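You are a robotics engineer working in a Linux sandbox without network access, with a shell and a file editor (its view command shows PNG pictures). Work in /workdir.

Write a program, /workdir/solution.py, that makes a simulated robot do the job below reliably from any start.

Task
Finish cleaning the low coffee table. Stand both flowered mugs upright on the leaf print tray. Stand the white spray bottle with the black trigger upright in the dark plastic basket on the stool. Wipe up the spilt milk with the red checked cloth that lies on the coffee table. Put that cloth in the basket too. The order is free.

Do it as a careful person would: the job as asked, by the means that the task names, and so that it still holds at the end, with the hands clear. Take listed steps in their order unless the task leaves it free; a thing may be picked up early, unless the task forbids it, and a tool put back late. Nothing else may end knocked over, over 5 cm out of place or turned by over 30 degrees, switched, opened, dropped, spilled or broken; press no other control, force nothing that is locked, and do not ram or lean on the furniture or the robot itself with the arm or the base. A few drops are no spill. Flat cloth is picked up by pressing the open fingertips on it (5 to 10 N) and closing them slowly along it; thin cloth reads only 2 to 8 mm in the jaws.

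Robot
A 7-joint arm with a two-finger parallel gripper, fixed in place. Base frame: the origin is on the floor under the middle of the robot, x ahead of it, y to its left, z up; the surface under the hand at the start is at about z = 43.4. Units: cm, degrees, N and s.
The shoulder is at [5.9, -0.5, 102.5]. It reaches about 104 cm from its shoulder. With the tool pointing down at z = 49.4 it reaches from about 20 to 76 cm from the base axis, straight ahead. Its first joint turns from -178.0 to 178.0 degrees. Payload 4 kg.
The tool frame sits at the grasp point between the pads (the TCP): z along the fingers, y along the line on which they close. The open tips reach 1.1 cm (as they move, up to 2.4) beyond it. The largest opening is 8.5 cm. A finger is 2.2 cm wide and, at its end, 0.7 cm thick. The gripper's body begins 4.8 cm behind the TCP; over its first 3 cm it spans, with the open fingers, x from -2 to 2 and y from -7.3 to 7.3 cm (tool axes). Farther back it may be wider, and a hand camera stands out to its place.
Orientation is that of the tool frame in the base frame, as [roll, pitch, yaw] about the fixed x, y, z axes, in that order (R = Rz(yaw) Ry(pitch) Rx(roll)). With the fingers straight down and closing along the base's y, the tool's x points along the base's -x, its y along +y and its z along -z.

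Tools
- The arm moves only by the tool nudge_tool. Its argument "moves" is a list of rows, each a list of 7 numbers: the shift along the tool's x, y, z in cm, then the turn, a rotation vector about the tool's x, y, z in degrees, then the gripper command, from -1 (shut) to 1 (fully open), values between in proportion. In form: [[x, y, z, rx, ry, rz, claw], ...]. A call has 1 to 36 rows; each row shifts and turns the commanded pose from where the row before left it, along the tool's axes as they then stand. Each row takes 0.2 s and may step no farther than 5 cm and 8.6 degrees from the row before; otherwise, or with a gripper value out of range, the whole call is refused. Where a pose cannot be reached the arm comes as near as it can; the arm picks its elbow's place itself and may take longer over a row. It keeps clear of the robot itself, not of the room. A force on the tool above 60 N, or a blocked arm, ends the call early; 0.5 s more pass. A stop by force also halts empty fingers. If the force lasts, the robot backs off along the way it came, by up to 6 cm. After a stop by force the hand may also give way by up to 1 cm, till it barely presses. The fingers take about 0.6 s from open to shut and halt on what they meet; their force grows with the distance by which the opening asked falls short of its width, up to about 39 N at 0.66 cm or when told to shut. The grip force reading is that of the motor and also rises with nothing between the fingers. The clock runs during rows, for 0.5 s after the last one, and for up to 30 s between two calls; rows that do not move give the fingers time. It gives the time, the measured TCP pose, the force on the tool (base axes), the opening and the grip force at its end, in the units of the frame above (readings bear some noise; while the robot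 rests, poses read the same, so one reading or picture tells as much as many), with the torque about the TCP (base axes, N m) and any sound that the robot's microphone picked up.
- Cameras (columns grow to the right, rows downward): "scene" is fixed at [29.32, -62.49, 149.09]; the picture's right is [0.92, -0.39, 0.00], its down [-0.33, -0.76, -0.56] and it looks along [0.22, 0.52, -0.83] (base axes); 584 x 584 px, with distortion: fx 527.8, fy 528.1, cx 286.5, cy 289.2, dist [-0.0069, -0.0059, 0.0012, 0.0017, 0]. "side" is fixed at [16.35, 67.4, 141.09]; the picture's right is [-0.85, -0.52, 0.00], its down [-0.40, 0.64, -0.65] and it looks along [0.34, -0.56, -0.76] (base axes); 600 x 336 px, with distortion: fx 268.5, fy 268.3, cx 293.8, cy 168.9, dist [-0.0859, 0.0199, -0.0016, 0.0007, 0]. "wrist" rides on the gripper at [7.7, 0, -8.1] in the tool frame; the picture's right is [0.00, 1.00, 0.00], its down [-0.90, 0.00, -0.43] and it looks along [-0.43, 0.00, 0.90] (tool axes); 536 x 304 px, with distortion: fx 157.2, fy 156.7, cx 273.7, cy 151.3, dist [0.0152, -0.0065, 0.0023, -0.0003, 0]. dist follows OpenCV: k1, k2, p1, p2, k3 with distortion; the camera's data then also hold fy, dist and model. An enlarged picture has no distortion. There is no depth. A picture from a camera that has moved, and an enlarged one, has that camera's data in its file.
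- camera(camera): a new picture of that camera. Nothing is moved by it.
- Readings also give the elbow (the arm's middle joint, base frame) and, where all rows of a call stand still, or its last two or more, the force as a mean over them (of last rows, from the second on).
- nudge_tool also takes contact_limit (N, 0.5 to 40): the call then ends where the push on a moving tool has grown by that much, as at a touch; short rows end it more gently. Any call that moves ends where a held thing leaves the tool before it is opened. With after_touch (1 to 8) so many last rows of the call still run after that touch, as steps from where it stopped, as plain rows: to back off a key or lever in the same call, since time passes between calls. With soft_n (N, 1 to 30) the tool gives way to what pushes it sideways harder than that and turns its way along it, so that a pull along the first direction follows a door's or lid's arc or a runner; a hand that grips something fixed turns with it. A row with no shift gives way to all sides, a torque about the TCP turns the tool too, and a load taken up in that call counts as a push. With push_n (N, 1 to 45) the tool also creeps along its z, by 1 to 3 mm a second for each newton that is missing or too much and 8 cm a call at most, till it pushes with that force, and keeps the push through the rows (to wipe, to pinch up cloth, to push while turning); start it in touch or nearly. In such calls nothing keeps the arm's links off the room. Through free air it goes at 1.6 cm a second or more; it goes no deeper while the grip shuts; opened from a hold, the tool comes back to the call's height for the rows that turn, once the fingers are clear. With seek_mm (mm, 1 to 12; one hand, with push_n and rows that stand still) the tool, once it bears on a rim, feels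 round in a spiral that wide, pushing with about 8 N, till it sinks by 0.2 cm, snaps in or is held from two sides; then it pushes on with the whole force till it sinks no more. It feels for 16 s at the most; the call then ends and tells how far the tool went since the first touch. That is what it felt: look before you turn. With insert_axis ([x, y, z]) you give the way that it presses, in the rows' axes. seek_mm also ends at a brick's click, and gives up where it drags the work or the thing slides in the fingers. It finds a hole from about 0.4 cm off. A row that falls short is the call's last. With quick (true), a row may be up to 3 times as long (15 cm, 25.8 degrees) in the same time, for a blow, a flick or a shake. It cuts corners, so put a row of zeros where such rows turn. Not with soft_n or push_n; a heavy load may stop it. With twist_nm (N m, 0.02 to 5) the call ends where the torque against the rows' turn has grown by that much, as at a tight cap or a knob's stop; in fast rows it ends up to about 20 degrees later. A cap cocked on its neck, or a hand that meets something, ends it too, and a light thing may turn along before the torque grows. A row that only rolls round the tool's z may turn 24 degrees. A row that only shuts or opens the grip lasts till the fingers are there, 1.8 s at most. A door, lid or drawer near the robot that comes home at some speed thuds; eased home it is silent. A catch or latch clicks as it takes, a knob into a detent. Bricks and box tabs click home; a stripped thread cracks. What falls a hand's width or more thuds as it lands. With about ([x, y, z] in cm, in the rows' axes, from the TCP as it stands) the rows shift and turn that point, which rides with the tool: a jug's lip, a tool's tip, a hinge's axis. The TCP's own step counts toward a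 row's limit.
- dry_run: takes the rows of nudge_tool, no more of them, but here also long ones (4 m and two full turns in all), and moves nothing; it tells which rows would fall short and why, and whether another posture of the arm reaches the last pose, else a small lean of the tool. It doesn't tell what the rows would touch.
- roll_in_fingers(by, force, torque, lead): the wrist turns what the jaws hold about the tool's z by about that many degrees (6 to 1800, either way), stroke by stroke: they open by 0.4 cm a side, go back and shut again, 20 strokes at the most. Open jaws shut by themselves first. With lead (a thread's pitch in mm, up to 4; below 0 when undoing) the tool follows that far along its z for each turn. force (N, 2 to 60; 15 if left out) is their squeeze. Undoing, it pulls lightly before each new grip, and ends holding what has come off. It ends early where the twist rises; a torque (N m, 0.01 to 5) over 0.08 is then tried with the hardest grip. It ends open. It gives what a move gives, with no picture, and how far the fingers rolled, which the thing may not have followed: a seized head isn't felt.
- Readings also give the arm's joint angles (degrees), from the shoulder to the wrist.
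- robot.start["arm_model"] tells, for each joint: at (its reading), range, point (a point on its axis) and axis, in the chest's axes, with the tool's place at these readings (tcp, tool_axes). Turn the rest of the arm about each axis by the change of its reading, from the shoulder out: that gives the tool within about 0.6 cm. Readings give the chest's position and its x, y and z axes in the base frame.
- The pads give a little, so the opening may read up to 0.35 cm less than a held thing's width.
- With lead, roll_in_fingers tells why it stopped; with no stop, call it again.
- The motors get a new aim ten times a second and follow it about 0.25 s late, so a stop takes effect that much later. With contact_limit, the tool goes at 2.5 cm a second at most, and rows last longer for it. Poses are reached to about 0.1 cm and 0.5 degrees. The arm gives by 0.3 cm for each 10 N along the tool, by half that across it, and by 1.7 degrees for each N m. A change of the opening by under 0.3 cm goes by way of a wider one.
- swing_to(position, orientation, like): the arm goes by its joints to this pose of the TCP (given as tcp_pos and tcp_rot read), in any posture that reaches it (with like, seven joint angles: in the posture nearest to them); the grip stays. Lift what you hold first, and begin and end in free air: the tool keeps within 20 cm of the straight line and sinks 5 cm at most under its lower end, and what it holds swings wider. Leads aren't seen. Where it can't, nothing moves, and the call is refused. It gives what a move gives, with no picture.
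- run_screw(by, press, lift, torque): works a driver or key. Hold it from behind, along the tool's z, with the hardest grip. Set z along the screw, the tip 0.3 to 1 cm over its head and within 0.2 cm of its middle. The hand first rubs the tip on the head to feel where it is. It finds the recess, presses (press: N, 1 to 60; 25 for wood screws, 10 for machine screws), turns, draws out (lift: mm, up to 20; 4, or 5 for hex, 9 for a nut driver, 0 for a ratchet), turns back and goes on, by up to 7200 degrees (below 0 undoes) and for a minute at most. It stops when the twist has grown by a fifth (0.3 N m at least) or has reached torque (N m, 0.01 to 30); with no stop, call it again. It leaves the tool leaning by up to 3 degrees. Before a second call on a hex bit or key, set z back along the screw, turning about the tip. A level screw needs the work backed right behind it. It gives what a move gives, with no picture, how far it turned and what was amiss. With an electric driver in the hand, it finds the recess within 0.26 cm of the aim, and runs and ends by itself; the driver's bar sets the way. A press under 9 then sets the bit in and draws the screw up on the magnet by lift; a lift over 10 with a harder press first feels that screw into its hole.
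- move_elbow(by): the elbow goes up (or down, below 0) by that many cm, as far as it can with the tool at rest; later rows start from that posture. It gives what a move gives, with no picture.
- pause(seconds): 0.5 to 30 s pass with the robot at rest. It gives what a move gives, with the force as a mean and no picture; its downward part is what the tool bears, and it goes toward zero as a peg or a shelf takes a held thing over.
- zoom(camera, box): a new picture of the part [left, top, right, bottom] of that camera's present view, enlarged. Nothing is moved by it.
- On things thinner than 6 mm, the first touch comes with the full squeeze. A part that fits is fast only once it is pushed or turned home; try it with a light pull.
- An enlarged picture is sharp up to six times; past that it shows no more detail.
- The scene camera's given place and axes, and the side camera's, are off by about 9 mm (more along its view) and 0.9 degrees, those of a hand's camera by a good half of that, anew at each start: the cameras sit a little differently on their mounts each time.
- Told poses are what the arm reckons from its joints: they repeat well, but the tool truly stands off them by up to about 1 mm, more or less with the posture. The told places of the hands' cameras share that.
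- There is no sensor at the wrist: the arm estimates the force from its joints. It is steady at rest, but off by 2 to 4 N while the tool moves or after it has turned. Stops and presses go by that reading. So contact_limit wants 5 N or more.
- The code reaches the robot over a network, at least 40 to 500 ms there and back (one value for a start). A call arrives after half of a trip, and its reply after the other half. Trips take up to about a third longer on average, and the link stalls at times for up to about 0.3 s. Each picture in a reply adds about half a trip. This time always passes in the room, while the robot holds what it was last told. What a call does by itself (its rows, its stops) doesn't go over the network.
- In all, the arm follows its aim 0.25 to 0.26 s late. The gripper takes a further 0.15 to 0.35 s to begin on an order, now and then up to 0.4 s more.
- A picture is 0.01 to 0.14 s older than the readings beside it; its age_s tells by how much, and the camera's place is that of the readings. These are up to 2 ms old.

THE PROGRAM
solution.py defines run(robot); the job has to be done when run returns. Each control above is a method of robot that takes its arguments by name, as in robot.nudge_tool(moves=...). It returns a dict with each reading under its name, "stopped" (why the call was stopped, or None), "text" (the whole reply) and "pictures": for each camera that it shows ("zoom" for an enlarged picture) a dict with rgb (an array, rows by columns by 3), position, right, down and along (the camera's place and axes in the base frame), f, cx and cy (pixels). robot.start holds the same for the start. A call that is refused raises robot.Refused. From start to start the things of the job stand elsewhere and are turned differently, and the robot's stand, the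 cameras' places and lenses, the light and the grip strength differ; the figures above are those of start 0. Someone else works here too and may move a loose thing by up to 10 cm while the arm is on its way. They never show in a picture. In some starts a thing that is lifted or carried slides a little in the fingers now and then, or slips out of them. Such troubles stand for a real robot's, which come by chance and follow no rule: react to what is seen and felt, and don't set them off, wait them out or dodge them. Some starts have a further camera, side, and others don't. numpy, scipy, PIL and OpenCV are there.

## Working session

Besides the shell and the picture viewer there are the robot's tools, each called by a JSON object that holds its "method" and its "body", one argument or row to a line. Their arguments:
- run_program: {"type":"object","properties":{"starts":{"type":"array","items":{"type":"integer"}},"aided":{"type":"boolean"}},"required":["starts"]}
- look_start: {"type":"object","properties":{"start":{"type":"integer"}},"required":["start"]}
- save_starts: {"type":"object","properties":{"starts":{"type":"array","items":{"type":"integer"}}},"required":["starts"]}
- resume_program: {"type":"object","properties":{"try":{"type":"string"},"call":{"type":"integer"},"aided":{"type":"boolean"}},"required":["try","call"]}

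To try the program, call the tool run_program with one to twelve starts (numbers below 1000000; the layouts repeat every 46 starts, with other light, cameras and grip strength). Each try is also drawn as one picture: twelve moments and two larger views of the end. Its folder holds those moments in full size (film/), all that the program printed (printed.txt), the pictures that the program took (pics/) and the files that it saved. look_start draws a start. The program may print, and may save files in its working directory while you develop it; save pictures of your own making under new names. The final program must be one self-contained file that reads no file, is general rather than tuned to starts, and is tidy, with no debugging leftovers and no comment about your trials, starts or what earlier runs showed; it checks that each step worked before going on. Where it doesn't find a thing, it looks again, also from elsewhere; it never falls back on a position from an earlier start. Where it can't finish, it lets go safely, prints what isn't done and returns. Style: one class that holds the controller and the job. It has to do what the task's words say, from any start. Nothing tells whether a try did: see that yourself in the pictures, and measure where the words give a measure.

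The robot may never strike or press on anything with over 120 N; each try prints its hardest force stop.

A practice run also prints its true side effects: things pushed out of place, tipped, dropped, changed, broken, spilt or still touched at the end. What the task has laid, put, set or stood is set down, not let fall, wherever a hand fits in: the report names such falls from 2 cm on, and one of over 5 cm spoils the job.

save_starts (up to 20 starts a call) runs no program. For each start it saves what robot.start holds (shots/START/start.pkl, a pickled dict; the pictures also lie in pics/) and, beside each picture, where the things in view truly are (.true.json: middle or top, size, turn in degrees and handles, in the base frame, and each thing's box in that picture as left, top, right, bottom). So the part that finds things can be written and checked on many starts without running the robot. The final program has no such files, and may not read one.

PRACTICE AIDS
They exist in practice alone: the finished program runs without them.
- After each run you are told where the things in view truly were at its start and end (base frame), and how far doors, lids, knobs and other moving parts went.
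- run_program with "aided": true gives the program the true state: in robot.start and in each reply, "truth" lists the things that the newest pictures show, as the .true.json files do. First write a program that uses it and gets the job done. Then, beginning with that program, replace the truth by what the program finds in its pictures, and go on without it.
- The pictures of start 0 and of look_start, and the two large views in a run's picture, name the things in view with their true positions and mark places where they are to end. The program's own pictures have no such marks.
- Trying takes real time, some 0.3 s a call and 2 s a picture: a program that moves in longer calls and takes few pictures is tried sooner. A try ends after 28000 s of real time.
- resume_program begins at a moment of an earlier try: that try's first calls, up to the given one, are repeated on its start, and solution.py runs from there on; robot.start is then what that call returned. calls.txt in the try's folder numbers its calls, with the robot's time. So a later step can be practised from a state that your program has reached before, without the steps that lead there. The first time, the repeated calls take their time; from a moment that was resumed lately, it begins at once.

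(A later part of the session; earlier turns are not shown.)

```bash
cd /workdir; ls; ls dev dev/src; wc -l dev/src/*.py; cat dev/build.sh
```

```text
dev
pics
runs
shots
solution.py
start0
dev:
a.png
b.png
base.py
build.sh
common.py
err.pkl
gains.pkl
lib.py
s0.png
s1.png
s2.png
s3.png
s4.png
s5.png
show.py
src
t1.py
v1.py
v10.py
v11.py
v12.py
v13.py
v2.py
v3.py
v4.py
v5.py
v6.py
v7.py
v8.py
v9.py
zs.py

dev/src:
aided.py
devlog.py
devrun.py
exp1.py
exp10.py
exp2.py
exp3.py
exp4.py
exp5.py
exp6.py
exp7.py
exp8.py
exp9.py
expbase.py
geom.py
job.py
vision.py
  169 dev/src/aided.py
   34 dev/src/devlog.py
   51 dev/src/devrun.py
   27 dev/src/exp1.py
   25 dev/src/exp10.py
   40 dev/src/exp2.py
   28 dev/src/exp3.py
   23 dev/src/exp4.py
   17 dev/src/exp5.py
   27 dev/src/exp6.py
   17 dev/src/exp7.py
   30 dev/src/exp8.py
   17 dev/src/exp9.py
   17 dev/src/expbase.py
  226 dev/src/geom.py
  531 dev/src/job.py
  323 dev/src/vision.py
 1602 total
#!/bin/sh
# build.sh final | dev | expN
cd /workdir/dev/src
case $1 in
final) cat geom.py vision.py job.py > ../../solution.py;;
dev) cat geom.py vision.py job.py devlog.py devrun.py > ../../solution.py;;
*) cat geom.py vision.py job.py devlog.py devrun.py $1.py > ../../solution.py;;
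esac
python3 -m py_compile ../../solution.py && wc -l ../../solution.py; rm -rf ../../__pycache__
```

```bash
cd /workdir; cat dev/src/geom.py
```

```text
"""Clear the coffee table: mugs onto the tray, spray bottle into the basket,
milk wiped up with the cloth, cloth into the basket.

Lengths are in cm and angles in degrees, in the robot's base frame.
"""
import itertools
from types import SimpleNamespace

import cv2
import numpy as np
from scipy import ndimage
from scipy.optimize import least_squares
from scipy.spatial.transform import Rotation

# The things.
TABLE_Z = 43.4
FLOOR_COLOUR = np.array([162.0, 156.0, 131.0])
MUG_RADIUS, MUG_HEIGHT, HANDLE_REACH = 3.78, 8.5, 7.55
BOTTLE_RADIUS, BOTTLE_HEIGHT, HEAD_WIDTH = 4.4, 21.6, 1.9
TRAY_RIM_Z, TRAY_FLOOR_Z, TRAY_FLOOR = 45.0, 43.7, (13.5, 6.8)
BASKET_RIM_Z, BASKET_FLOOR_Z, BASKET_FLOOR = 56.5, 45.3, (10.7, 7.3)

# Outlines from above. box: half length, half width and corner radius; rise: height over the
# thing's foot; contrast: paler (1) or darker (-1) than what is round it; step: grid of the
# search; filled: share of the inside that is white (if paler) or black (if darker).
SHAPES = {
    "tray": SimpleNamespace(box=(17.5, 10.0, 5.5), rise=1.6, contrast=1, step=0.7, filled=0.2),
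    "basket": SimpleNamespace(box=(13.0, 9.6, 3.2), rise=11.2, contrast=-1, step=0.7, filled=0.6),
    "mug": SimpleNamespace(box=(MUG_RADIUS,) * 3, rise=MUG_HEIGHT, contrast=1, step=0.25),
    "bottle": SimpleNamespace(box=(3.9,) * 3, rise=10.0, contrast=1, step=0.4),
    "collar": SimpleNamespace(box=(1.7,) * 3, rise=17.0, contrast=-1),
    "stand": SimpleNamespace(box=(12.5, 17.5, 0.5), rise=74.5),
}

# Grasps. rise: height over the thing's foot; width: what the fingers then read; opening: how wide
# they come and go; turns of the thing against the hand's heading, leans and tilts that serve.
GRIPS = {
    "mug": SimpleNamespace(rise=5.7, width=7.3, opening=8.5, leans=range(0, 46, 5), tilts=[0],
                           turns=[-50, -30, -15, 0, 15, 30, 50, 130, 150, 165, 180, 195, 210, 230]),
    "bottle": SimpleNamespace(rise=20.4, width=2.0, opening=5.0, leans=range(0, 71, 10),
                              tilts=range(-18, 19, 2), turns=[0, 180]),
    "cloth": SimpleNamespace(opening=3.0),
}
TRAIL_Z = 106.0

# The arm and the hand.
SHOULDER = np.array([6.0, 0.0, 102.5])
HAND_LENGTH = 31.0
WRIST_NEAR, WRIST_FAR = 26.0, 72.6
HAND_CAMERA = np.array([7.7, 0.0, -8.1])
FULL_OPENING = 8.5
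STAND = SimpleNamespace(kind="stand", xy=np.array([4.2, 5.2]), yaw=0.0, z=0.0)
UP = np.array([0.0, 0.0, 1.0])


# ---------------------------------------------------------------- geometry

def changed(record, **fields):
    return SimpleNamespace(**{**vars(record), **fields})


def wrap(angle):
    return (angle + 180.0) % 360.0 - 180.0


def unit(angle):
    """Level unit vector(s) of a direction."""
    angle = np.radians(angle)
    return np.stack([np.cos(angle), np.sin(angle)], -1)


def bearing(vector):
    return float(np.degrees(np.arctan2(vector[1], vector[0])))


def norm(vectors):
    return np.linalg.norm(vectors, axis=-1)


def turned(points, angle):
    """Level points turned about the origin."""
    cos, sin = unit(angle)
    return np.asarray(points, float) @ np.array([[cos, sin], [-sin, cos]])


def at_height(points, z):
    points = np.asarray(points, float)[..., :2]
    return np.concatenate([points, np.broadcast_to(z, points.shape[:-1])[..., None]], -1)


def inset(points, thing, half):
    """How far points lie inside a rectangle of these half sizes round a thing."""
    return (np.asarray(half[:2]) - abs(turned(np.asarray(points)[..., :2] - thing.xy, -thing.yaw))).min(-1)


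def polar(point):
    """Distance and bearing of a point as seen from the shoulder."""
    offset = np.asarray(point)[:2] - SHOULDER[:2]
    return float(norm(offset)), bearing(offset)


def from_polar(distance, angle):
    return SHOULDER[:2] + distance * unit(angle)


def pose(point, heading, lean=0.0, tilt=0.0):
    """A hand pose. The camera side faces `heading`; from straight down, the
    fingers swing that way by `lean` and sideways by `tilt`."""
    return np.array([*point, heading, lean, tilt], float)


def axes(hand):
    """Rotation matrix of a hand pose."""
    heading, lean, tilt = hand[3:]
    return Rotation.from_euler("ZXY", [heading, 180.0 + tilt, lean], degrees=True).as_matrix()


def pose_of(point, matrix):
    heading, tilt, lean = Rotation.from_matrix(matrix * [1, -1, -1]).as_euler("ZXY", degrees=True)
    return pose(point, heading, -lean, tilt)


def raised(hand, z):
    return np.r_[hand[:2], z, hand[3:]]


def wrist_of(hand):
    return hand[:3] - HAND_LENGTH * axes(hand)[:, 2]


def twist(hand):
    """Heading of the hand against the direction in which the arm stretches."""
    return wrap(hand[3] - polar(hand)[1])


def strain(hand):
    """How awkward a pose is for the arm; infinite when out of reach."""
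    wrist = wrist_of(hand)
    stretch = norm(wrist - SHOULDER)
    if not WRIST_NEAR < stretch < WRIST_FAR or polar(wrist)[0] < 22 or abs(twist(hand)) > 125:
        return np.inf
    return (twist(hand) / 70) ** 2 + 0.4 * max(0.0, stretch - 70) + 0.4 * max(0.0, 30 - stretch)


def within_reach(hand):
    """The pose, shifted along the arm if the wrist could not get there."""
    hand = hand.copy()
    offset = wrist_of(hand) - SHOULDER
    stretch = np.clip(norm(offset), WRIST_NEAR, WRIST_FAR)
    level = np.sqrt(max(stretch ** 2 - offset[2] ** 2, 1.0))
    hand[:2] += offset[:2] * (level / norm(offset[:2]) - 1)
    return hand


def arc(start, end):
    """Poses along a way that bends round the robot."""
    first, last = (np.array([*polar(h), h[2], twist(h), h[4], h[5]]) for h in (start, end))
    steps = np.linspace(first, last, 25)[1:-1]
    wide = np.minimum(*(end[0] + 0.5 * abs(steps[:, 1] - end[1]) for end in (first, last)))
    steps[:, 0] = np.maximum(steps[:, 0], np.minimum(wide, 38.0))
    way = [within_reach(pose([*from_polar(distance, angle), z], angle + turn, lean, tilt))
           for distance, angle, z, turn, lean, tilt in steps]
    return [start, *way, end]


def timed(way, speed):
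    """A way as poses 0.2 s apart; a fast one starts and ends softly."""
    way = np.array(way)
    way[:, 3] = np.unwrap(way[:, 3], period=360)
    legs = np.diff(way, axis=0)
    run = np.r_[0, np.cumsum(np.maximum(norm(legs[:, :3]) / speed, norm(legs[:, 3:]) / 36) / 0.2 + 1e-9)]
    steps = np.convolve(np.ones(int(np.ceil(run[-1]))), np.ones(1 if speed < 5 else 3))
    marks = np.r_[0, np.cumsum(steps)] / steps.sum() * run[-1]
    return np.stack([np.interp(marks, run, column) for column in way.T], -1)


def hand_balls(opening):
    """Balls (x, y, z, radius) in the tool frame that cover the hand."""
    side = [(0, opening / 2 + 0.3, 0.5, 1.1), (0, opening / 2 + 0.6, -1.5, 1.3),
            (0, opening / 2 + 1.3, -3.5, 1.6), (0, 3.2 + opening / 4, -6.6, 2.1),
            (0, 4.0, -9.0, 2.4), (5.5, 2.8, -16.0, 2.6)]
    middle = [(0, 0, -9.5, 4.0), (0, 0, -14, 4.6), (0, 0, -20, 4.8), (0, 0, -26, 4.8),
              (8.3, 0, -9.3, 3.2), (-5.5, 0, -13.0, 3.0)]
    return np.array(side + [(x, -y, z, r) for x, y, z, r in side] + middle)


def posts(thing):
    """Upright cylinders (x, y, radius, top) that cover a thing."""
    if thing.kind in ("tray", "basket", "stand"):
        shape = SHAPES[thing.kind]
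        points, normals = rounded_box(*shape.box, 1.5)
        return [(*point, 0.6, thing.z + shape.rise) for point in thing.xy + turned(points - 0.4 * normals, thing.yaw)]
    parts = {"mug": [(0, MUG_RADIUS, MUG_HEIGHT), (4.8, 0.9, 7.8), (6.7, 0.9, 7.6)],
             "bottle": [(0, BOTTLE_RADIUS, 12.5), (-2.2, 1.4, BOTTLE_HEIGHT), (0, 1.7, BOTTLE_HEIGHT),
                        (2.8, 1.3, BOTTLE_HEIGHT), (5.2, 1.3, BOTTLE_HEIGHT)]}[thing.kind]
    return [(*(thing.xy + out * unit(thing.yaw)), radius, thing.z + top) for out, radius, top in parts]


def clearance(hand, opening, obstacles):
    """Smallest gap between the hand and a list of posts."""
    if not len(obstacles):
        return np.inf
    balls, obstacles = hand_balls(opening), np.asarray(obstacles)
    centres = hand[:3] + balls[:, :3] @ axes(hand).T
    beside = norm(centres[:, None, :2] - obstacles[:, :2]) - obstacles[:, 2]
    above = centres[:, None, 2] - obstacles[:, 3]
    return float((np.hypot(beside.clip(0), above.clip(0)) - balls[:, 3:]).min())


def crowding(gap):
    """Cost of passing something with this gap."""
    return 2.0 * max(0.0, 2.0 - gap) ** 2 + (30.0 if gap < 0.3 else 0.0)


def rounded_box(half_length, half_width, corner, spacing):
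    """Evenly spaced points and outward normals round a rounded rectangle."""
    angles = np.concatenate([np.linspace(q, q + 90, 16) for q in (0, 90, 180, 270)])
    signs = np.repeat([(1, 1), (-1, 1), (-1, -1), (1, -1)], 16, 0)
    normals = unit(angles)
    ring = np.hstack([signs * (half_length - corner, half_width - corner) + corner * normals, normals])
    ring = np.vstack([ring, ring[:1]])
    run = np.r_[0, np.cumsum(norm(np.diff(ring[:, :2], axis=0)))]
    marks = np.linspace(0, run[-1], int(run[-1] / spacing), endpoint=False)
    ring = np.stack([np.interp(marks, run, column) for column in ring.T], -1)
    return ring[:, :2], ring[:, 2:]
```

```bash
cd /workdir; cat dev/src/vision.py
```

```text
# ---------------------------------------------------------------- pictures

def view_of(picture, hand, opening):
    """A picture of the hand's camera, with the part that the fingers hide marked."""
    view = SimpleNamespace(
        eye=np.array(picture["position"], float),
        axes=np.stack([picture[name] for name in ("right", "down", "along")], 1),
        focal=np.array([picture["f"], picture.get("fy", picture["f"])]),
        middle=np.array([picture["cx"], picture["cy"]]),
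        lens=picture.get("dist", np.zeros(5)),
        colours=cv2.GaussianBlur(np.float32(picture["rgb"]), (0, 0), 0.6),
        free=np.ones(picture["rgb"].shape[:2], np.float32))
    half, tip = opening / 2, 2.6 - 1.3 * (opening / FULL_OPENING) ** 2
    pad = [(1.3, half - 0.2, tip), (1.3, half + 1.0, tip), (1.3, half - 0.2, tip - 5), (1.3, half + 1.6, tip - 4)]
    link = [(2.0, half, tip - 4.2), (2.0, half + 2.6, tip - 5.4), (2.0, 0.0, -7.0), (2.0, 6.5, -8.0)]
    for part in (pad, link):
        for side in (1, -1):
            corners = np.array([(front * x, side * y, z) for x, y, z in part for front in (1, -1)])
            hide(view, hand[:3] + corners @ axes(hand).T)
    return view


def project(view, points):
    local = (np.asarray(points) - view.eye) @ view.axes
    depth = np.maximum(local[..., 2], 0.05 * norm(local))
    x, y = local[..., 0] / depth, local[..., 1] / depth
    k1, k2, p1, p2, k3 = view.lens
    square = np.minimum(x * x + y * y, 4.0)
    scale = 1 + square * (k1 + square * (k2 + square * k3)) + 2 * (p1 * y + p2 * x)
    return np.stack([x * scale + p2 * square, y * scale + p1 * square], -1) * view.focal + view.middle


def hide(view, corners):
    """Mark what lies behind a convex body as unseen."""
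    cv2.fillConvexPoly(view.free, cv2.convexHull(np.int32(project(view, corners).round())), 0.0)


def sample(view, points):
    """Colours at a two-dimensional array of points, and which of these are seen."""
    pixels = np.float32(project(view, points))
    colours = cv2.remap(view.colours, pixels, None, cv2.INTER_LINEAR, borderMode=cv2.BORDER_REPLICATE)
    return colours, cv2.remap(view.free, pixels, None, cv2.INTER_LINEAR) > 0.99


def cells_round(centre, reach, step):
    ticks = step * np.arange(-int(reach / step), int(reach / step) + 1)
    return np.stack(np.meshgrid(centre[0] + ticks, centre[1] + ticks, indexing="ij"), -1)


def mean_of(views, cells, z, measure):
    """A measure of the colours on a level plane, averaged over views, the steepest counting most."""
    points = at_height(cells, z)
    total, weights = 0.0, 0.02
    for view in views:
        colours, seen = sample(view, points)
        weight = cv2.erode(np.uint8(seen), np.ones((5, 5))) * ((view.eye[2] - z) / norm(points - view.eye)) ** 4
        total, weights = total + np.atleast_3d(measure(colours)) * weight[..., None], weights + weight
    return np.float32(total / weights[..., None]).squeeze()


def darkest(views, cells, z):
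    """The darkest colour that views show at each cell, which leaves out glare, and how many see it."""
    points = at_height(cells, z)
    colours, seen = map(np.array, zip(*(sample(view, points) for view in views)))
    seen &= np.array([norm(cells - view.eye[:2]) < 1.6 * (view.eye[2] - z) for view in views])
    choice = np.where(seen, colours[..., 2], np.inf).argmin(0)
    return np.take_along_axis(colours, choice[None, ..., None], 0)[0], seen.sum(0)


def patches(mask):
    """The connected parts of a mask, the largest first."""
    labels, count = ndimage.label(mask)
    return sorted((labels == k + 1 for k in range(count)), key=np.sum, reverse=True)


# ---------------------------------------------------------------- colours

def warmth(colours):
    return np.log((colours[..., 0] + 6.0) / (colours[..., 2] + 6.0))


def pinkness(colours):
    return np.log((colours[..., 0] + 6.0) * (colours[..., 2] + 6.0) / (colours[..., 1] + 6.0) ** 2)


def is_white(colours):
    return (colours[..., 2] > 85) & (warmth(colours) < 0.09)


def is_black(colours):
    return (colours.max(-1) < 60) & (abs(colours[..., 0] - colours[..., 2]) < 13)


def is_wood(colours):
    return (warmth(colours) > 0.45) & (colours[..., 0] > 24)


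def colour_gains(views):
    """Gains that bring the floor, the commonest pale thing in sight, to its proper colour."""
    colours = np.concatenate([view.colours[::3, ::3].reshape(-1, 3) for view in views])
    level = np.percentile(colours[:, 1], 90)
    pale = colours[colours[:, 1] > 0.6 * level]
    return np.float32(FLOOR_COLOUR / np.median(pale / pale[:, 1:2], 0) / level)


# ---------------------------------------------------------------- finding things

def find_table(views):
    """The rectangle round the large stretches of wood."""
    cells = cells_round((45.0, 0.0), 100.0, 0.5)
    wood = mean_of(views, cells, TABLE_Z, lambda colours: is_wood(cv2.blur(colours, (3, 3)))) > 0.5
    wood = ndimage.binary_opening(wood, np.ones((5, 5)))
    parts = patches(ndimage.maximum_filter(wood, 21))
    if not parts or (wood & parts[0]).sum() < 6000:
        return None
    centre, size, yaw = cv2.minAreaRect(np.float32(cells[wood & parts[0]]))
    return SimpleNamespace(xy=np.array(centre), yaw=yaw, half=np.array(size) / 2)


def edge_directions(colours):
    """Directions in which a picture gets paler; short where it hardly does."""
    slope = np.stack(np.gradient(cv2.GaussianBlur(np.log(colours[..., 2] + 12), (0, 0), 1.0)), -1)
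    return slope / (norm(slope)[..., None] + 0.08)


def box_scores(views, kind, z, cells, step):
    """How well the tray or the basket fits at each cell, and at which turn."""
    shape = SHAPES[kind]
    field = mean_of(views, cells, z + shape.rise, edge_directions)
    points, normals = rounded_box(*shape.box, step / 2)
    half = int(norm(points).max() / step) + 1
    yaws, scores = np.arange(0.0, 180.0, 3.0), []
    for yaw in yaws:
        kernel = np.zeros((2 * half + 1, 2 * half + 1, 2), np.float32)
        rows, columns = np.int32((turned(points, yaw) / step).round() + half).T
        np.add.at(kernel, (rows, columns), -shape.contrast * turned(normals, yaw) / len(points))
        scores.append(sum(cv2.filter2D(field[..., k], -1, kernel[..., k]) for k in (0, 1)))
    filling = mean_of(views, cells, z + shape.rise, is_white if shape.contrast > 0 else is_black)
    filling = ndimage.uniform_filter(filling, int(2 * shape.box[1] / step))
    return np.max(scores, 0) * np.minimum(filling / shape.filled, 1.0), yaws[np.argmax(scores, 0)]


def mug_scores(views, z, cells, step):
    """How well a thin bright ring of a mug's size fits round each cell."""
    def ring(colours):
        shade = cv2.GaussianBlur(colours[..., 1], (0, 0), 0.12 / step)
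        total = 0.0
        for way in unit(np.arange(0, 360, 15)):
            inner, rim, outer = (np.roll(shade, -np.int32((way * (MUG_RADIUS + out) / step).round()), (0, 1))
                                 for out in (-0.95, -0.2, 0.55))
            total = total + ((rim - np.maximum(inner, outer)) / 16).clip(-0.3, 1.0) / 24
        return ndimage.maximum_filter(total, 3) * 0.9 + total * 0.1
    return mean_of(views, cells, z + MUG_HEIGHT, ring)


def bottle_scores(views, z, cells, step):
    """How well a white body under a black head fits at each cell."""
    levels = [(2.0, is_white, 6.0), (9.0, is_white, 6.0), (16.5, is_black, 2.5), (19.5, is_black, 1.5)]
    shares = [ndimage.uniform_filter(mean_of(views, cells, z + rise, colour), int(size / step))
              for rise, colour, size in levels]
    return np.sqrt(np.prod(shares, 0).clip(0))


def candidates(views, kind, z, centre, reach, count=1):
    """The places round a centre at which a thing standing at height z fits best."""
    shape = SHAPES[kind]
    step = shape.step * (1.0 if reach > 30 else 0.5)
    cells = cells_round(centre, reach + shape.box[0] + 1, step)
    if kind in ("tray", "basket"):
        scores, yaws = box_scores(views, kind, z, cells, step)
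    else:
        scores = (mug_scores if kind == "mug" else bottle_scores)(views, z, cells, step)
        yaws = np.zeros_like(scores)
    scores, found = np.where(norm(cells - centre) <= reach, scores, -1.0), []
    for _ in range(count):
        at = np.unravel_index(scores.argmax(), scores.shape)
        found.append(SimpleNamespace(kind=kind, xy=cells[at], yaw=yaws[at], z=z, score=scores[at]))
        scores[norm(cells - cells[at]) < 1.5 * shape.box[1]] = -1.0
    return found


def outline(thing, eye):
    """Points and outward normals of the edge that a thing shows to an eye above it."""
    shape = SHAPES[thing.kind]
    points, normals = (turned(part, thing.yaw) for part in rounded_box(*shape.box, 0.2 + shape.box[0] / 40))
    points = at_height(thing.xy + points, thing.z + shape.rise)
    if thing.kind == "bottle":
        foot = at_height(thing.xy + BOTTLE_RADIUS * normals, thing.z + 1.0)
        upper, lower = (((p - eye)[:, :2] * normals).sum(1) / (eye[2] - p[:, 2]) for p in (points, foot))
        points = np.where((lower > upper)[:, None], foot, points)
    return points, normals


def edges_near(view, thing, reach):
    """The outline in a view: points, normals, how far out the edge shows, and where it is clear."""
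    points, normals = outline(thing, view.eye)
    offsets = np.linspace(-reach, reach, 61)
    colours, seen = sample(view, points[:, None] + offsets[:, None] * at_height(normals, 0.0)[:, None])
    fall = -SHAPES[thing.kind].contrast * ndimage.gaussian_filter1d(np.sqrt(colours[..., 1]), 3.0, order=1)
    best = (fall * (1 - 0.5 * (offsets / reach) ** 2)).argmax(1)
    seen = seen.all(1)
    return points[seen], normals[seen], offsets[best][seen], fall.max(1)[seen] > 0.05


def fitted(thing, views, reaches=(0.9, 0.6, 0.5)):
    """The thing, moved onto the edges, with how much larger it looks and the share of its outline borne out."""
    for reach in reaches:
        points, normals, offsets, clear = map(np.concatenate, zip(*(edges_near(v, thing, reach) for v in views)))
        if clear.sum() < 12:
            return changed(thing, support=0.0, growth=0.0)
        lever = (turned(points[:, :2] - thing.xy, 90) * normals).sum(1)
        slopes, shift = np.c_[normals, np.radians(lever), np.ones(len(lever))], np.zeros(4)
        for tolerance in reach * np.array([1.0, 0.5, 0.3, 0.2, 0.2]):
            weighted = slopes.T * clear / (1 + ((offsets - slopes @ shift) / tolerance) ** 2) ** 2
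            shift = np.linalg.solve(weighted @ slopes + np.diag([0.05, 0.05, 0.01, 2.0]), weighted @ offsets)
        borne_out = clear & (abs(offsets - slopes @ shift) < 0.3 * reach)
        thing = changed(thing, xy=thing.xy + shift[:2], yaw=thing.yaw + shift[2],
                        growth=shift[3], support=borne_out.mean())
    return thing


def camera_shift(views, mug):
    """How far the camera sits off its told place, in its own axes, from views of one mug's
    rim from different sides; None if they don't agree."""
    rows, sides = [], []
    for view in views:
        rim = fitted(candidates([view], "mug", mug.z, mug.xy, 4.0)[0], [view])
        if rim.support < 0.6:
            return None
        sight = at_height(rim.xy, mug.z + MUG_HEIGHT) - view.eye
        rows.append(np.c_[np.eye(3)[:, :2], -view.axes])
        sides.append(view.eye + sight * MUG_RADIUS / (MUG_RADIUS + rim.growth) - UP * (mug.z + MUG_HEIGHT))
    rows, sides = np.vstack(rows), np.concatenate(sides)
    solution = np.linalg.lstsq(rows, sides, rcond=None)[0]
    return solution[2:] if abs(rows @ solution - sides).max() < 0.35 else None


def handle_direction(views, mug):
    """The direction in which a cream-coloured bar stands out from the rim."""
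    angles = np.arange(0.0, 360.0, 2.0)
    scores = 0.0
    for view in views:
        strips = []
        for across in (-1.15, 0.0, 1.15):
            bar = np.array([(out, across, rise) for out, rise in ((4.6, 7.4), (5.2, 7.5), (5.8, 7.4), (6.4, 7.0), (6.9, 6.2))])
            points = np.array([at_height(mug.xy + turned(bar[:, :2], a), mug.z + bar[:, 2]) for a in angles])
            colours, seen = sample(view, points)
            strips.append(colours @ [-1.2, 3.4, -1.2])
        scores = scores + ((strips[1] - np.maximum(strips[0], strips[2])).clip(-20, 60) * seen).mean(1)
    return angles[ndimage.gaussian_filter1d(scores, 2.0, mode="wrap").argmax()]


def nozzle_direction(views, bottle):
    """The direction in which the longer end of the bottle's dark head points."""
    angles = np.arange(0.0, 360.0, 1.0)
    scores = 0.0
    for view in views:
        strips = []
        for across in (-1.5, -0.6, 0.6, 1.5):
            bar = np.array([(out, across) for out in np.arange(-3.0, 6.1, 0.3)])
            colours, seen = sample(view, at_height([bottle.xy + turned(bar, a) for a in angles], bottle.z + 20.6))
            red, green, blue = np.moveaxis(colours, -1, 0)
            strips.append(((110 - green) / 40).clip(0, 1) * ((16 - red + blue) / 12).clip(0, 1) * seen)
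        scores = scores + (strips[1] + strips[2] - 0.7 * (strips[0] + strips[3])).mean(1)
    return angles[ndimage.gaussian_filter1d(scores, 3.0, mode="wrap").argmax()]


def sightings(views, kind, z, centre, reach):
    """The upright things of a kind that close views show round a centre, the clearest first."""
    found = []
    for thing in candidates(views, kind, z, centre, reach, 8 if kind == "bottle" else 3):
        if thing.score < (0.4 if kind == "mug" else 0.12):
            break
        thing = fitted(thing, views, (2.0, 1.2, 0.7, 0.5) if kind == "bottle" else (0.9, 0.6, 0.5))
        if thing.support > 0.45 and abs(thing.growth) < (0.25 if kind in ("mug", "bottle") else 0.5):
            if kind in ("mug", "bottle"):
                thing.yaw = (handle_direction if kind == "mug" else nozzle_direction)(views, thing)
            found.append(thing)
    return sorted(found, key=lambda thing: -thing.support - (kind != "bottle") * 2 * thing.score)


def bottle_lean(views, bottle):
    """How far the bottle leans, told by where its collar is seen from above."""
    collar = fitted(changed(bottle, kind="collar"), views, (0.9, 0.6, 0.4, 0.3))
    if collar.support < 0.25:
        return 90.0
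    return np.degrees(np.arctan2(norm(collar.xy - bottle.xy), SHAPES["collar"].rise - SHAPES["bottle"].rise))


def is_cloth(colours):
    return (pinkness(colours) > 0.17) & (colours[..., 0] > 1.15 * colours[..., 1] + 3) & (warmth(colours) < 0.8)


def cloth_cells(views, cells, z):
    """Which cells of a level plane show the checked cloth."""
    shares = mean_of(views, cells, z, lambda colours: is_cloth(cv2.blur(colours, (3, 3))))
    return ndimage.binary_opening(cv2.blur(shares, (3, 3)) > 0.45, np.ones((3, 3)))


def find_cloth(views, centre, reach):
    """The cloth as it lies: its middle, the points it covers, and how far each is from its hem."""
    cells = cells_round(centre, reach, 0.4)
    mask = cloth_cells(views, cells, TABLE_Z + 0.3)
    parts = patches(mask)
    if not parts or parts[0].sum() * 0.4 ** 2 < 50:
        return None
    mask = ndimage.binary_fill_holes(parts[0])
    depth = 0.4 * ndimage.distance_transform_edt(mask)
    return SimpleNamespace(kind="cloth", xy=cells[mask].mean(0), points=cells[mask], depth=depth[mask])


def find_milk(views, centre, reach, table, things):
    """The points of the table that two or more views all show white, where none of the things stands."""
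    step = 0.4 if reach > 30 else 0.15
    cells = cells_round(centre, reach, step)
    colours, count = darkest(views, cells, TABLE_Z + 0.1)
    mask = is_white(colours) & (count > 1) & (inset(cells, table, table.half) > 1.0)
    for thing in things:
        mask &= inset(cells, thing, SHAPES[thing.kind].box) < -2.0
    points = cells[ndimage.binary_opening(mask, np.ones((3, 3)))]
    return SimpleNamespace(kind="milk", points=points, area=len(points) * step ** 2)
```

```bash
cd /workdir; sed -n 1,330p dev/src/job.py
```

```text
# ---------------------------------------------------------------- the robot at work

class TableCleaner:
    """Moves the arm, looks through the hand's camera and does the job.

    A step that doesn't work raises RuntimeError; `attempt` then frees the hand and tries again.
    """

    def __init__(self, robot):
        self.robot = robot
        self.reading = robot.start
        self.aim = self.measured()
        self.opening = FULL_OPENING
        self.gains, self.camera_shift = np.ones(3, np.float32), np.zeros(3)
        view = self.look()
        self.camera = changed(view, eye=(view.eye - self.aim[:3]) @ axes(self.aim), axes=axes(self.aim).T @ view.axes)
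        self.table = self.tray = self.basket = self.bottle = self.cloth = self.spill = None
        self.mugs = []
        self.load = None

    # -- moving

    def measured(self):
        matrix = Rotation.from_euler("xyz", self.reading["tcp_rot"], degrees=True).as_matrix()
        return pose_of(self.reading["tcp_pos"], matrix)

    def rows(self, way):
        """The rows that lead from each pose to the next."""
        claw = 2 * self.opening / FULL_OPENING - 1
        return [[*map(float, (end[:3] - start[:3]) @ axes(start)),
                 *map(float, Rotation.from_matrix(axes(start).T @ axes(end)).as_rotvec(degrees=True)), float(claw)]
                for start, end in zip(way, way[1:])]

    def send(self, rows, **options):
        """Run rows until they end or are stopped."""
        for first in range(0, len(rows), 36):
            self.reading = self.robot.nudge_tool(moves=rows[first:first + 36], **options)
            if self.load and ("left the tool" in self.reading["text"] or self.reading["gripper_width"] < self.load.least):
                self.aim, kind = self.measured(), self.load.thing.kind
                self.load.thing.xy, self.load = self.aim[:2].copy(), None
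                raise RuntimeError(f"the {kind} slipped out of the fingers")
            if self.reading["stopped"]:
                break

    def follow(self, way, speed, **options):
        """Move through poses at a speed in cm/s; tell whether the hand got to the last."""
        way = timed([self.aim, *way], speed)
        self.send(self.rows(way), **options)
        miss = self.measured() - way[-1]
        arrived = not self.reading["stopped"] and norm(miss[:3]) < 0.6 and norm(wrap(miss[3:])) < 2.5
        self.aim = way[-1] if arrived and "push_n" not in options else self.measured()
        return arrived

    def go(self, way, speed=12.0):
        if not self.follow(way, speed):
            raise RuntimeError("the hand was held up on its way")

    def can_follow(self, way):
        way = timed([self.aim, *way], 25.0)
        way = way[np.unique(np.linspace(0, len(way) - 1, 36).round().astype(int))]
        return "row" not in str(self.robot.dry_run(moves=self.rows(way)).get("would fall short"))

    def standing(self):
        """The known things that stand in the hand's way."""
        things = [*self.mugs, self.bottle, self.tray, self.basket]
        return [thing for thing in things if thing and not (self.load and thing is self.load.thing)]

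    def obstacles(self, but=None):
        return np.array([post for thing in [STAND, *self.standing()] if thing is not but for post in posts(thing)])

    def way_to(self, goal):
        """The way to a pose, with the hand and its load over all that stands near."""
        track = np.array(arc(self.aim, goal))[:, :2]
        tops = [top for thing in self.standing() for x, y, radius, top in posts(thing)
                if norm(track - (x, y)).min() < radius + 16]
        z = max([TRAY_RIM_Z, *tops]) + 2.5 + (self.load.hang if self.load else 3.0)
        return [*arc(*(within_reach(raised(end, max(z, end[2]))) for end in (self.aim, goal))), goal]

    def travel(self, goal):
        *over, goal = self.way_to(goal)
        if over[-1][2] < goal[2] + 1:
            self.go([*over, goal], 15.0 if self.load else 24.0)
        else:
            self.go(over, 15.0 if self.load else 24.0)
            self.go([goal])

    def best_of(self, options, way):
        """Of (cost, pose) pairs, the cheapest pose whose way the arm can follow."""
        tried = []
        for cost, hand in sorted(options, key=lambda option: option[0]):
            if cost == np.inf or len(tried) == 12:
                break
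            if all(norm(wrap(hand - other)) > 12 for other in tried):
                if self.can_follow(way(hand)):
                    return hand
                tried.append(hand)
        raise RuntimeError("the arm can't get there")

    def grip(self, opening, steps=1, **options):
        """Bring the fingers to an opening; gives the width at which they halt."""
        rows = []
        for self.opening in [*np.linspace(self.opening, opening, steps + 1)[1:], opening, opening]:
            rows += self.rows([self.aim, self.aim])
        self.send([[0.0] * 6 + row[6:] for row in rows], **options)
        return self.reading["gripper_width"]

    def touch_down(self, z):
        """Lower the hand till it or its load bears on something, which is expected at height z."""
        hand = self.aim
        for _ in range(4):
            before = self.aim[2]
            if self.follow([raised(hand, z - 0.8)], 1.3, contact_limit=6):
                break
            if self.aim[2] < z + 0.3 or before - self.aim[2] < 0.3:
                break

    def swing_out(self):
        """Take up the posture with the elbow up and the camera on the far side of the hand."""
        angle = polar(self.aim)[1]
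        hand = pose([*from_polar(55, angle), 92], angle, 15)
        self.reading = self.robot.swing_to(
            position=hand[:3].tolist(), like=[angle, 29, 0, 94, 0, 42, 0],
            orientation=Rotation.from_matrix(axes(hand)).as_euler("xyz", degrees=True).tolist())
        self.aim = hand

    # -- looking

    def look(self, centre=None, radius=None):
        """A view from the hand, enlarged round a point if one is given."""
        hand, box = self.measured(), None
        if centre is not None:
            ring = at_height(centre[:2] + radius * unit(np.arange(0, 360, 30)), centre[2])
            pixels = project(self.camera, (ring - hand[:3]) @ axes(hand)).clip(0, self.camera.free.shape[::-1])
            if 40 < np.ptp(pixels, axis=0).min() < 240:
                box = [*map(int, pixels.min(0)), *map(int, pixels.max(0))]
        reply = self.robot.zoom(camera="wrist", box=box) if box else self.robot.camera(camera="wrist")
        view = view_of(reply["pictures"]["zoom" if box else "wrist"], hand, self.reading["gripper_width"])
        view.colours *= self.gains
        view.eye += view.axes @ self.camera_shift
        if centre is not None and self.load and self.load.thing.kind != "cloth":
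            foot = hand[2] - self.load.rise
            _, _, radius, top = posts(changed(self.load.thing, z=foot))[0]
            ring = hand[:2] + (radius + 0.4) * unit(np.arange(0, 360, 20))
            hide(view, np.vstack([at_height(ring, foot), at_height(ring, top)]))
        return view

    def hover(self, point, z, turn=0.0):
        """Bring the camera over a point at height z, with the hand twisted by about `turn`."""
        distance, angle = polar(point)
        options = []
        for heading in angle + np.arange(-100, 101, 20):
            for lean in range(0, 41, 8):
                for out in (0, 3, 6, 10, 15, -3, -6, -10, -15, -22, -30):
                    hand = pose([*from_polar(distance + out, angle), z], heading, lean)
                    hand[:3] -= axes(hand) @ self.camera.eye
                    cost = strain(hand) + abs(out) + 0.15 * abs(lean - 12) + 0.05 * abs(heading - angle - turn)
                    options.append((cost + 3 * max(0.0, 9 + inset(hand, STAND, SHAPES["stand"].box)), hand))
        self.travel(self.best_of(options, self.way_to))

    def sweep(self, distance=55.0, turn=0.0):
        """Views of everything within reach, from stops along an arc."""
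        views = []
        for angle in np.linspace(-81, 81, 7) * (1 if self.aim[1] < 0 else -1):
            self.travel(pose([*from_polar(distance, angle), 92], angle + turn, 15))
            views.append(self.look())
        return views

    def guesses(self, views, kind):
        """Where views of the whole place suggest things of a kind, the likeliest first."""
        if kind == "basket":
            found = candidates(views, kind, BASKET_FLOOR_Z, np.array([30.0, 0.0]), 90, 6)
            return [thing for thing in found if polar(thing.xy)[0] > 30 and thing.score > 0.25]
        found = candidates(views, kind, TABLE_Z, self.table.xy, 65, 6)
        return [thing for thing in found if inset(thing.xy, self.table, self.table.half) > 0 and thing.score > 0.25]

    def recognise(self, thing, view, reach=14.0):
        """Bring what is known of a thing up to date from a view; tell whether the view shows it."""
        if thing.kind in ("mug", "bottle"):
            thing.z = self.ground(thing.xy)
        found = sightings([view], thing.kind, thing.z, thing.xy, reach)
        if thing.kind == "mug":
            others = [other for other in self.standing() if other.kind == "mug" and other is not thing]
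            found = [mug for mug in found if all(norm(mug.xy - other.xy) > 4 for other in others)]
            found.sort(key=lambda mug: norm(mug.xy - thing.xy))
        if found:
            vars(thing).update(vars(found[0]))
        return bool(found)

    def inspect(self, thing, aside=(0.0, 0.0)):
        """Look at a thing from straight above; tell whether it is there."""
        shape = SHAPES[thing.kind]
        for _ in range(3):
            over = thing.xy + aside
            self.hover(over, 82.0 if thing.kind == "mug" else 90.0)
            if not self.recognise(thing, self.look(at_height(thing.xy, thing.z + shape.rise), shape.box[0] + 10)):
                return False
            if norm(thing.xy - over) < 4:
                break
            aside = (0.0, 0.0)
        return True

    def locate(self, thing):
        """Find a thing again: where it was, from the sides, and at last anywhere."""
        if any(self.inspect(thing, aside) for aside in ((0, 0), (0, 9), (0, -9))):
            return
        for guess in self.guesses(self.sweep(), thing.kind)[:3]:
            thing.xy = guess.xy
            if self.inspect(thing):
                return
        raise RuntimeError(f"no upright {thing.kind} is in sight")

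    def calibrate(self, mug):
        """Measure where the camera sits by looking at a mug with the hand turned three ways."""
        views = []
        for turn in (-80, 0, 80):
            distance, angle = polar(mug.xy)
            hand = pose([*from_polar(np.clip(distance, 42, 68), angle), 82], angle + turn, 10)
            hand[:3] -= axes(hand) @ self.camera.eye
            self.travel(hand)
            views.append(self.look(at_height(mug.xy, mug.z + MUG_HEIGHT), 10))
        shift = camera_shift(views, mug)
        if shift is not None:
            self.camera_shift += shift
        return shift is not None

    def survey(self):
        """Find the table and all the things, looking again from elsewhere while one is missing."""
        self.swing_out()
        for distance, turn in ((55, 0), (62, 45), (46, -45)):
            views = self.sweep(distance, turn)
            gains = colour_gains(views)
            self.gains, views = self.gains * gains, [changed(view, colours=view.colours * gains) for view in views]
            self.table = self.table or find_table(views)
            if not self.table:
                continue
            mugs = self.guesses(views, "mug")
            if not self.camera_shift.any():
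                any(self.calibrate(mug) for mug in 2 * sorted(mugs[:2], key=lambda mug: abs(polar(mug.xy)[0] - 55)))
            for mug in mugs:
                if len(self.mugs) < 2 and self.inspect(mug):
                    self.mugs.append(mug)
            for kind in ("tray", "bottle", "basket"):
                if not getattr(self, kind):
                    setattr(self, kind, next(filter(self.inspect, self.guesses(views, kind)[:3]), None))
            self.cloth = self.cloth or find_cloth(views, self.table.xy, 65)
            milk = find_milk(views, self.table.xy, 65, self.table, self.standing())
            if milk.area > 5 and self.tray and self.bottle:
                self.spill = max(milk.points, key=lambda point: (norm(milk.points - point) < 4).sum())
            if len(self.standing()) == 5 and self.cloth and self.spill is not None:
                break

    def locate_cloth(self):
        """Find the cloth on the table again: where it was, else anywhere."""
        self.hover(self.cloth.xy, 90.0)
        found = find_cloth([self.look(at_height(self.cloth.xy, TABLE_Z), 27)], self.cloth.xy, 30)
        found = found or find_cloth(self.sweep(), self.table.xy, 80)
        if not found:
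            raise RuntimeError("the cloth isn't in sight")
        vars(self.cloth).update(vars(found))

    def milk_left(self):
        """The milk that lies round the place of the spill, seen from two sides."""
        views = []
        distance, angle = polar(self.spill)
        for side in (-1, 1):
            options = []
            for turn in range(20, 121, 10):
                for lean in (20, 28, 36):
                    hand = pose([*(self.spill - 19 * unit(angle + side * turn)), 76], angle + side * turn, lean)
                    hand[2] = max(step[2] for step in self.way_to(hand)[-2:])
                    options.append((strain(hand) + 0.02 * abs(turn - 40) + 0.05 * abs(lean - 28)
                                    + 3 * max(0.0, 9 + inset(hand, STAND, SHAPES["stand"].box)), hand))
            self.travel(self.best_of(options, self.way_to))
            views.append(self.look(at_height(self.spill, TABLE_Z), 15))
        return find_milk(views, self.spill, 15, self.table, self.standing())

    # -- judging

    def ground(self, point):
        """Height of what a thing at this point stands on."""
        for holder, z in ((self.basket, BASKET_FLOOR_Z), (self.tray, TRAY_FLOOR_Z)):
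            if holder and inset(point, holder, SHAPES[holder.kind].box) > 0:
                return z
        return TABLE_Z

    def home(self, thing):
        return self.tray if thing.kind == "mug" else self.basket

    def is_home(self, thing):
        return inset(thing.xy, self.home(thing), TRAY_FLOOR if thing.kind == "mug" else BASKET_FLOOR) > 3.4

    def touches_cloth(self, thing):
        parts = posts(thing)[:1] if thing.kind == "bottle" else posts(thing)
        return any(norm(self.cloth.points - (x, y)).min() < radius + 0.8 for x, y, radius, _ in parts)

    # -- mugs and bottle

    def places(self, thing, grasp, trail=None):
        """(cost, pose) pairs for setting a thing down at home. `trail` is the side of it, counted
        from its own direction, on which the cloth hangs from it."""
        home, mug = self.home(thing), thing.kind == "mug"
        obstacles, options = self.obstacles(but=thing), []
        for side in (home.yaw, home.yaw + 180):
            point = at_height(home.xy + (6.3 if mug else 5.2) * unit(side), self.ground(home.xy) + GRIPS[thing.kind].rise)
            if mug and any(norm(other.xy - point[:2]) < 9 for other in self.mugs if other is not thing):
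                continue
            for heading in polar(point)[1] + np.arange(-120, 121, 10):
                hand = pose(point, heading, grasp[4])
                cost = strain(hand) + strain(raised(hand, hand[2] + 13 if trail is None else TRAIL_Z))
                if cost < np.inf:
                    facing = thing.yaw + heading - grasp[3] - side
                    if trail is None:
                        cost += 6 * max(0.0, -unit(facing)[0])
                    else:
                        cost += 20 * (1 + unit(facing + trail)[0])
                    options.append((cost + crowding(clearance(hand, GRIPS[thing.kind].opening, obstacles)), hand))
        return options

    def grasps(self, thing, trail=None):
        """(cost, pose) pairs for taking a mug round its wall or the bottle by its head."""
        grip, obstacles, options = GRIPS[thing.kind], self.obstacles(but=thing), []
        for lean in grip.leans:
            found = []
            for turn, tilt in itertools.product(grip.turns, grip.tilts):
                hand = pose(at_height(thing.xy, thing.z + grip.rise), thing.yaw - turn, lean, tilt)
                cost = strain(hand) + 0.08 * lean + 0.5 * abs(tilt) + 2 * unit(turn)[1] ** 2
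                if cost < np.inf:
                    gap = min(clearance(raised(hand, hand[2] + up), grip.opening, obstacles) for up in (0, 4))
```

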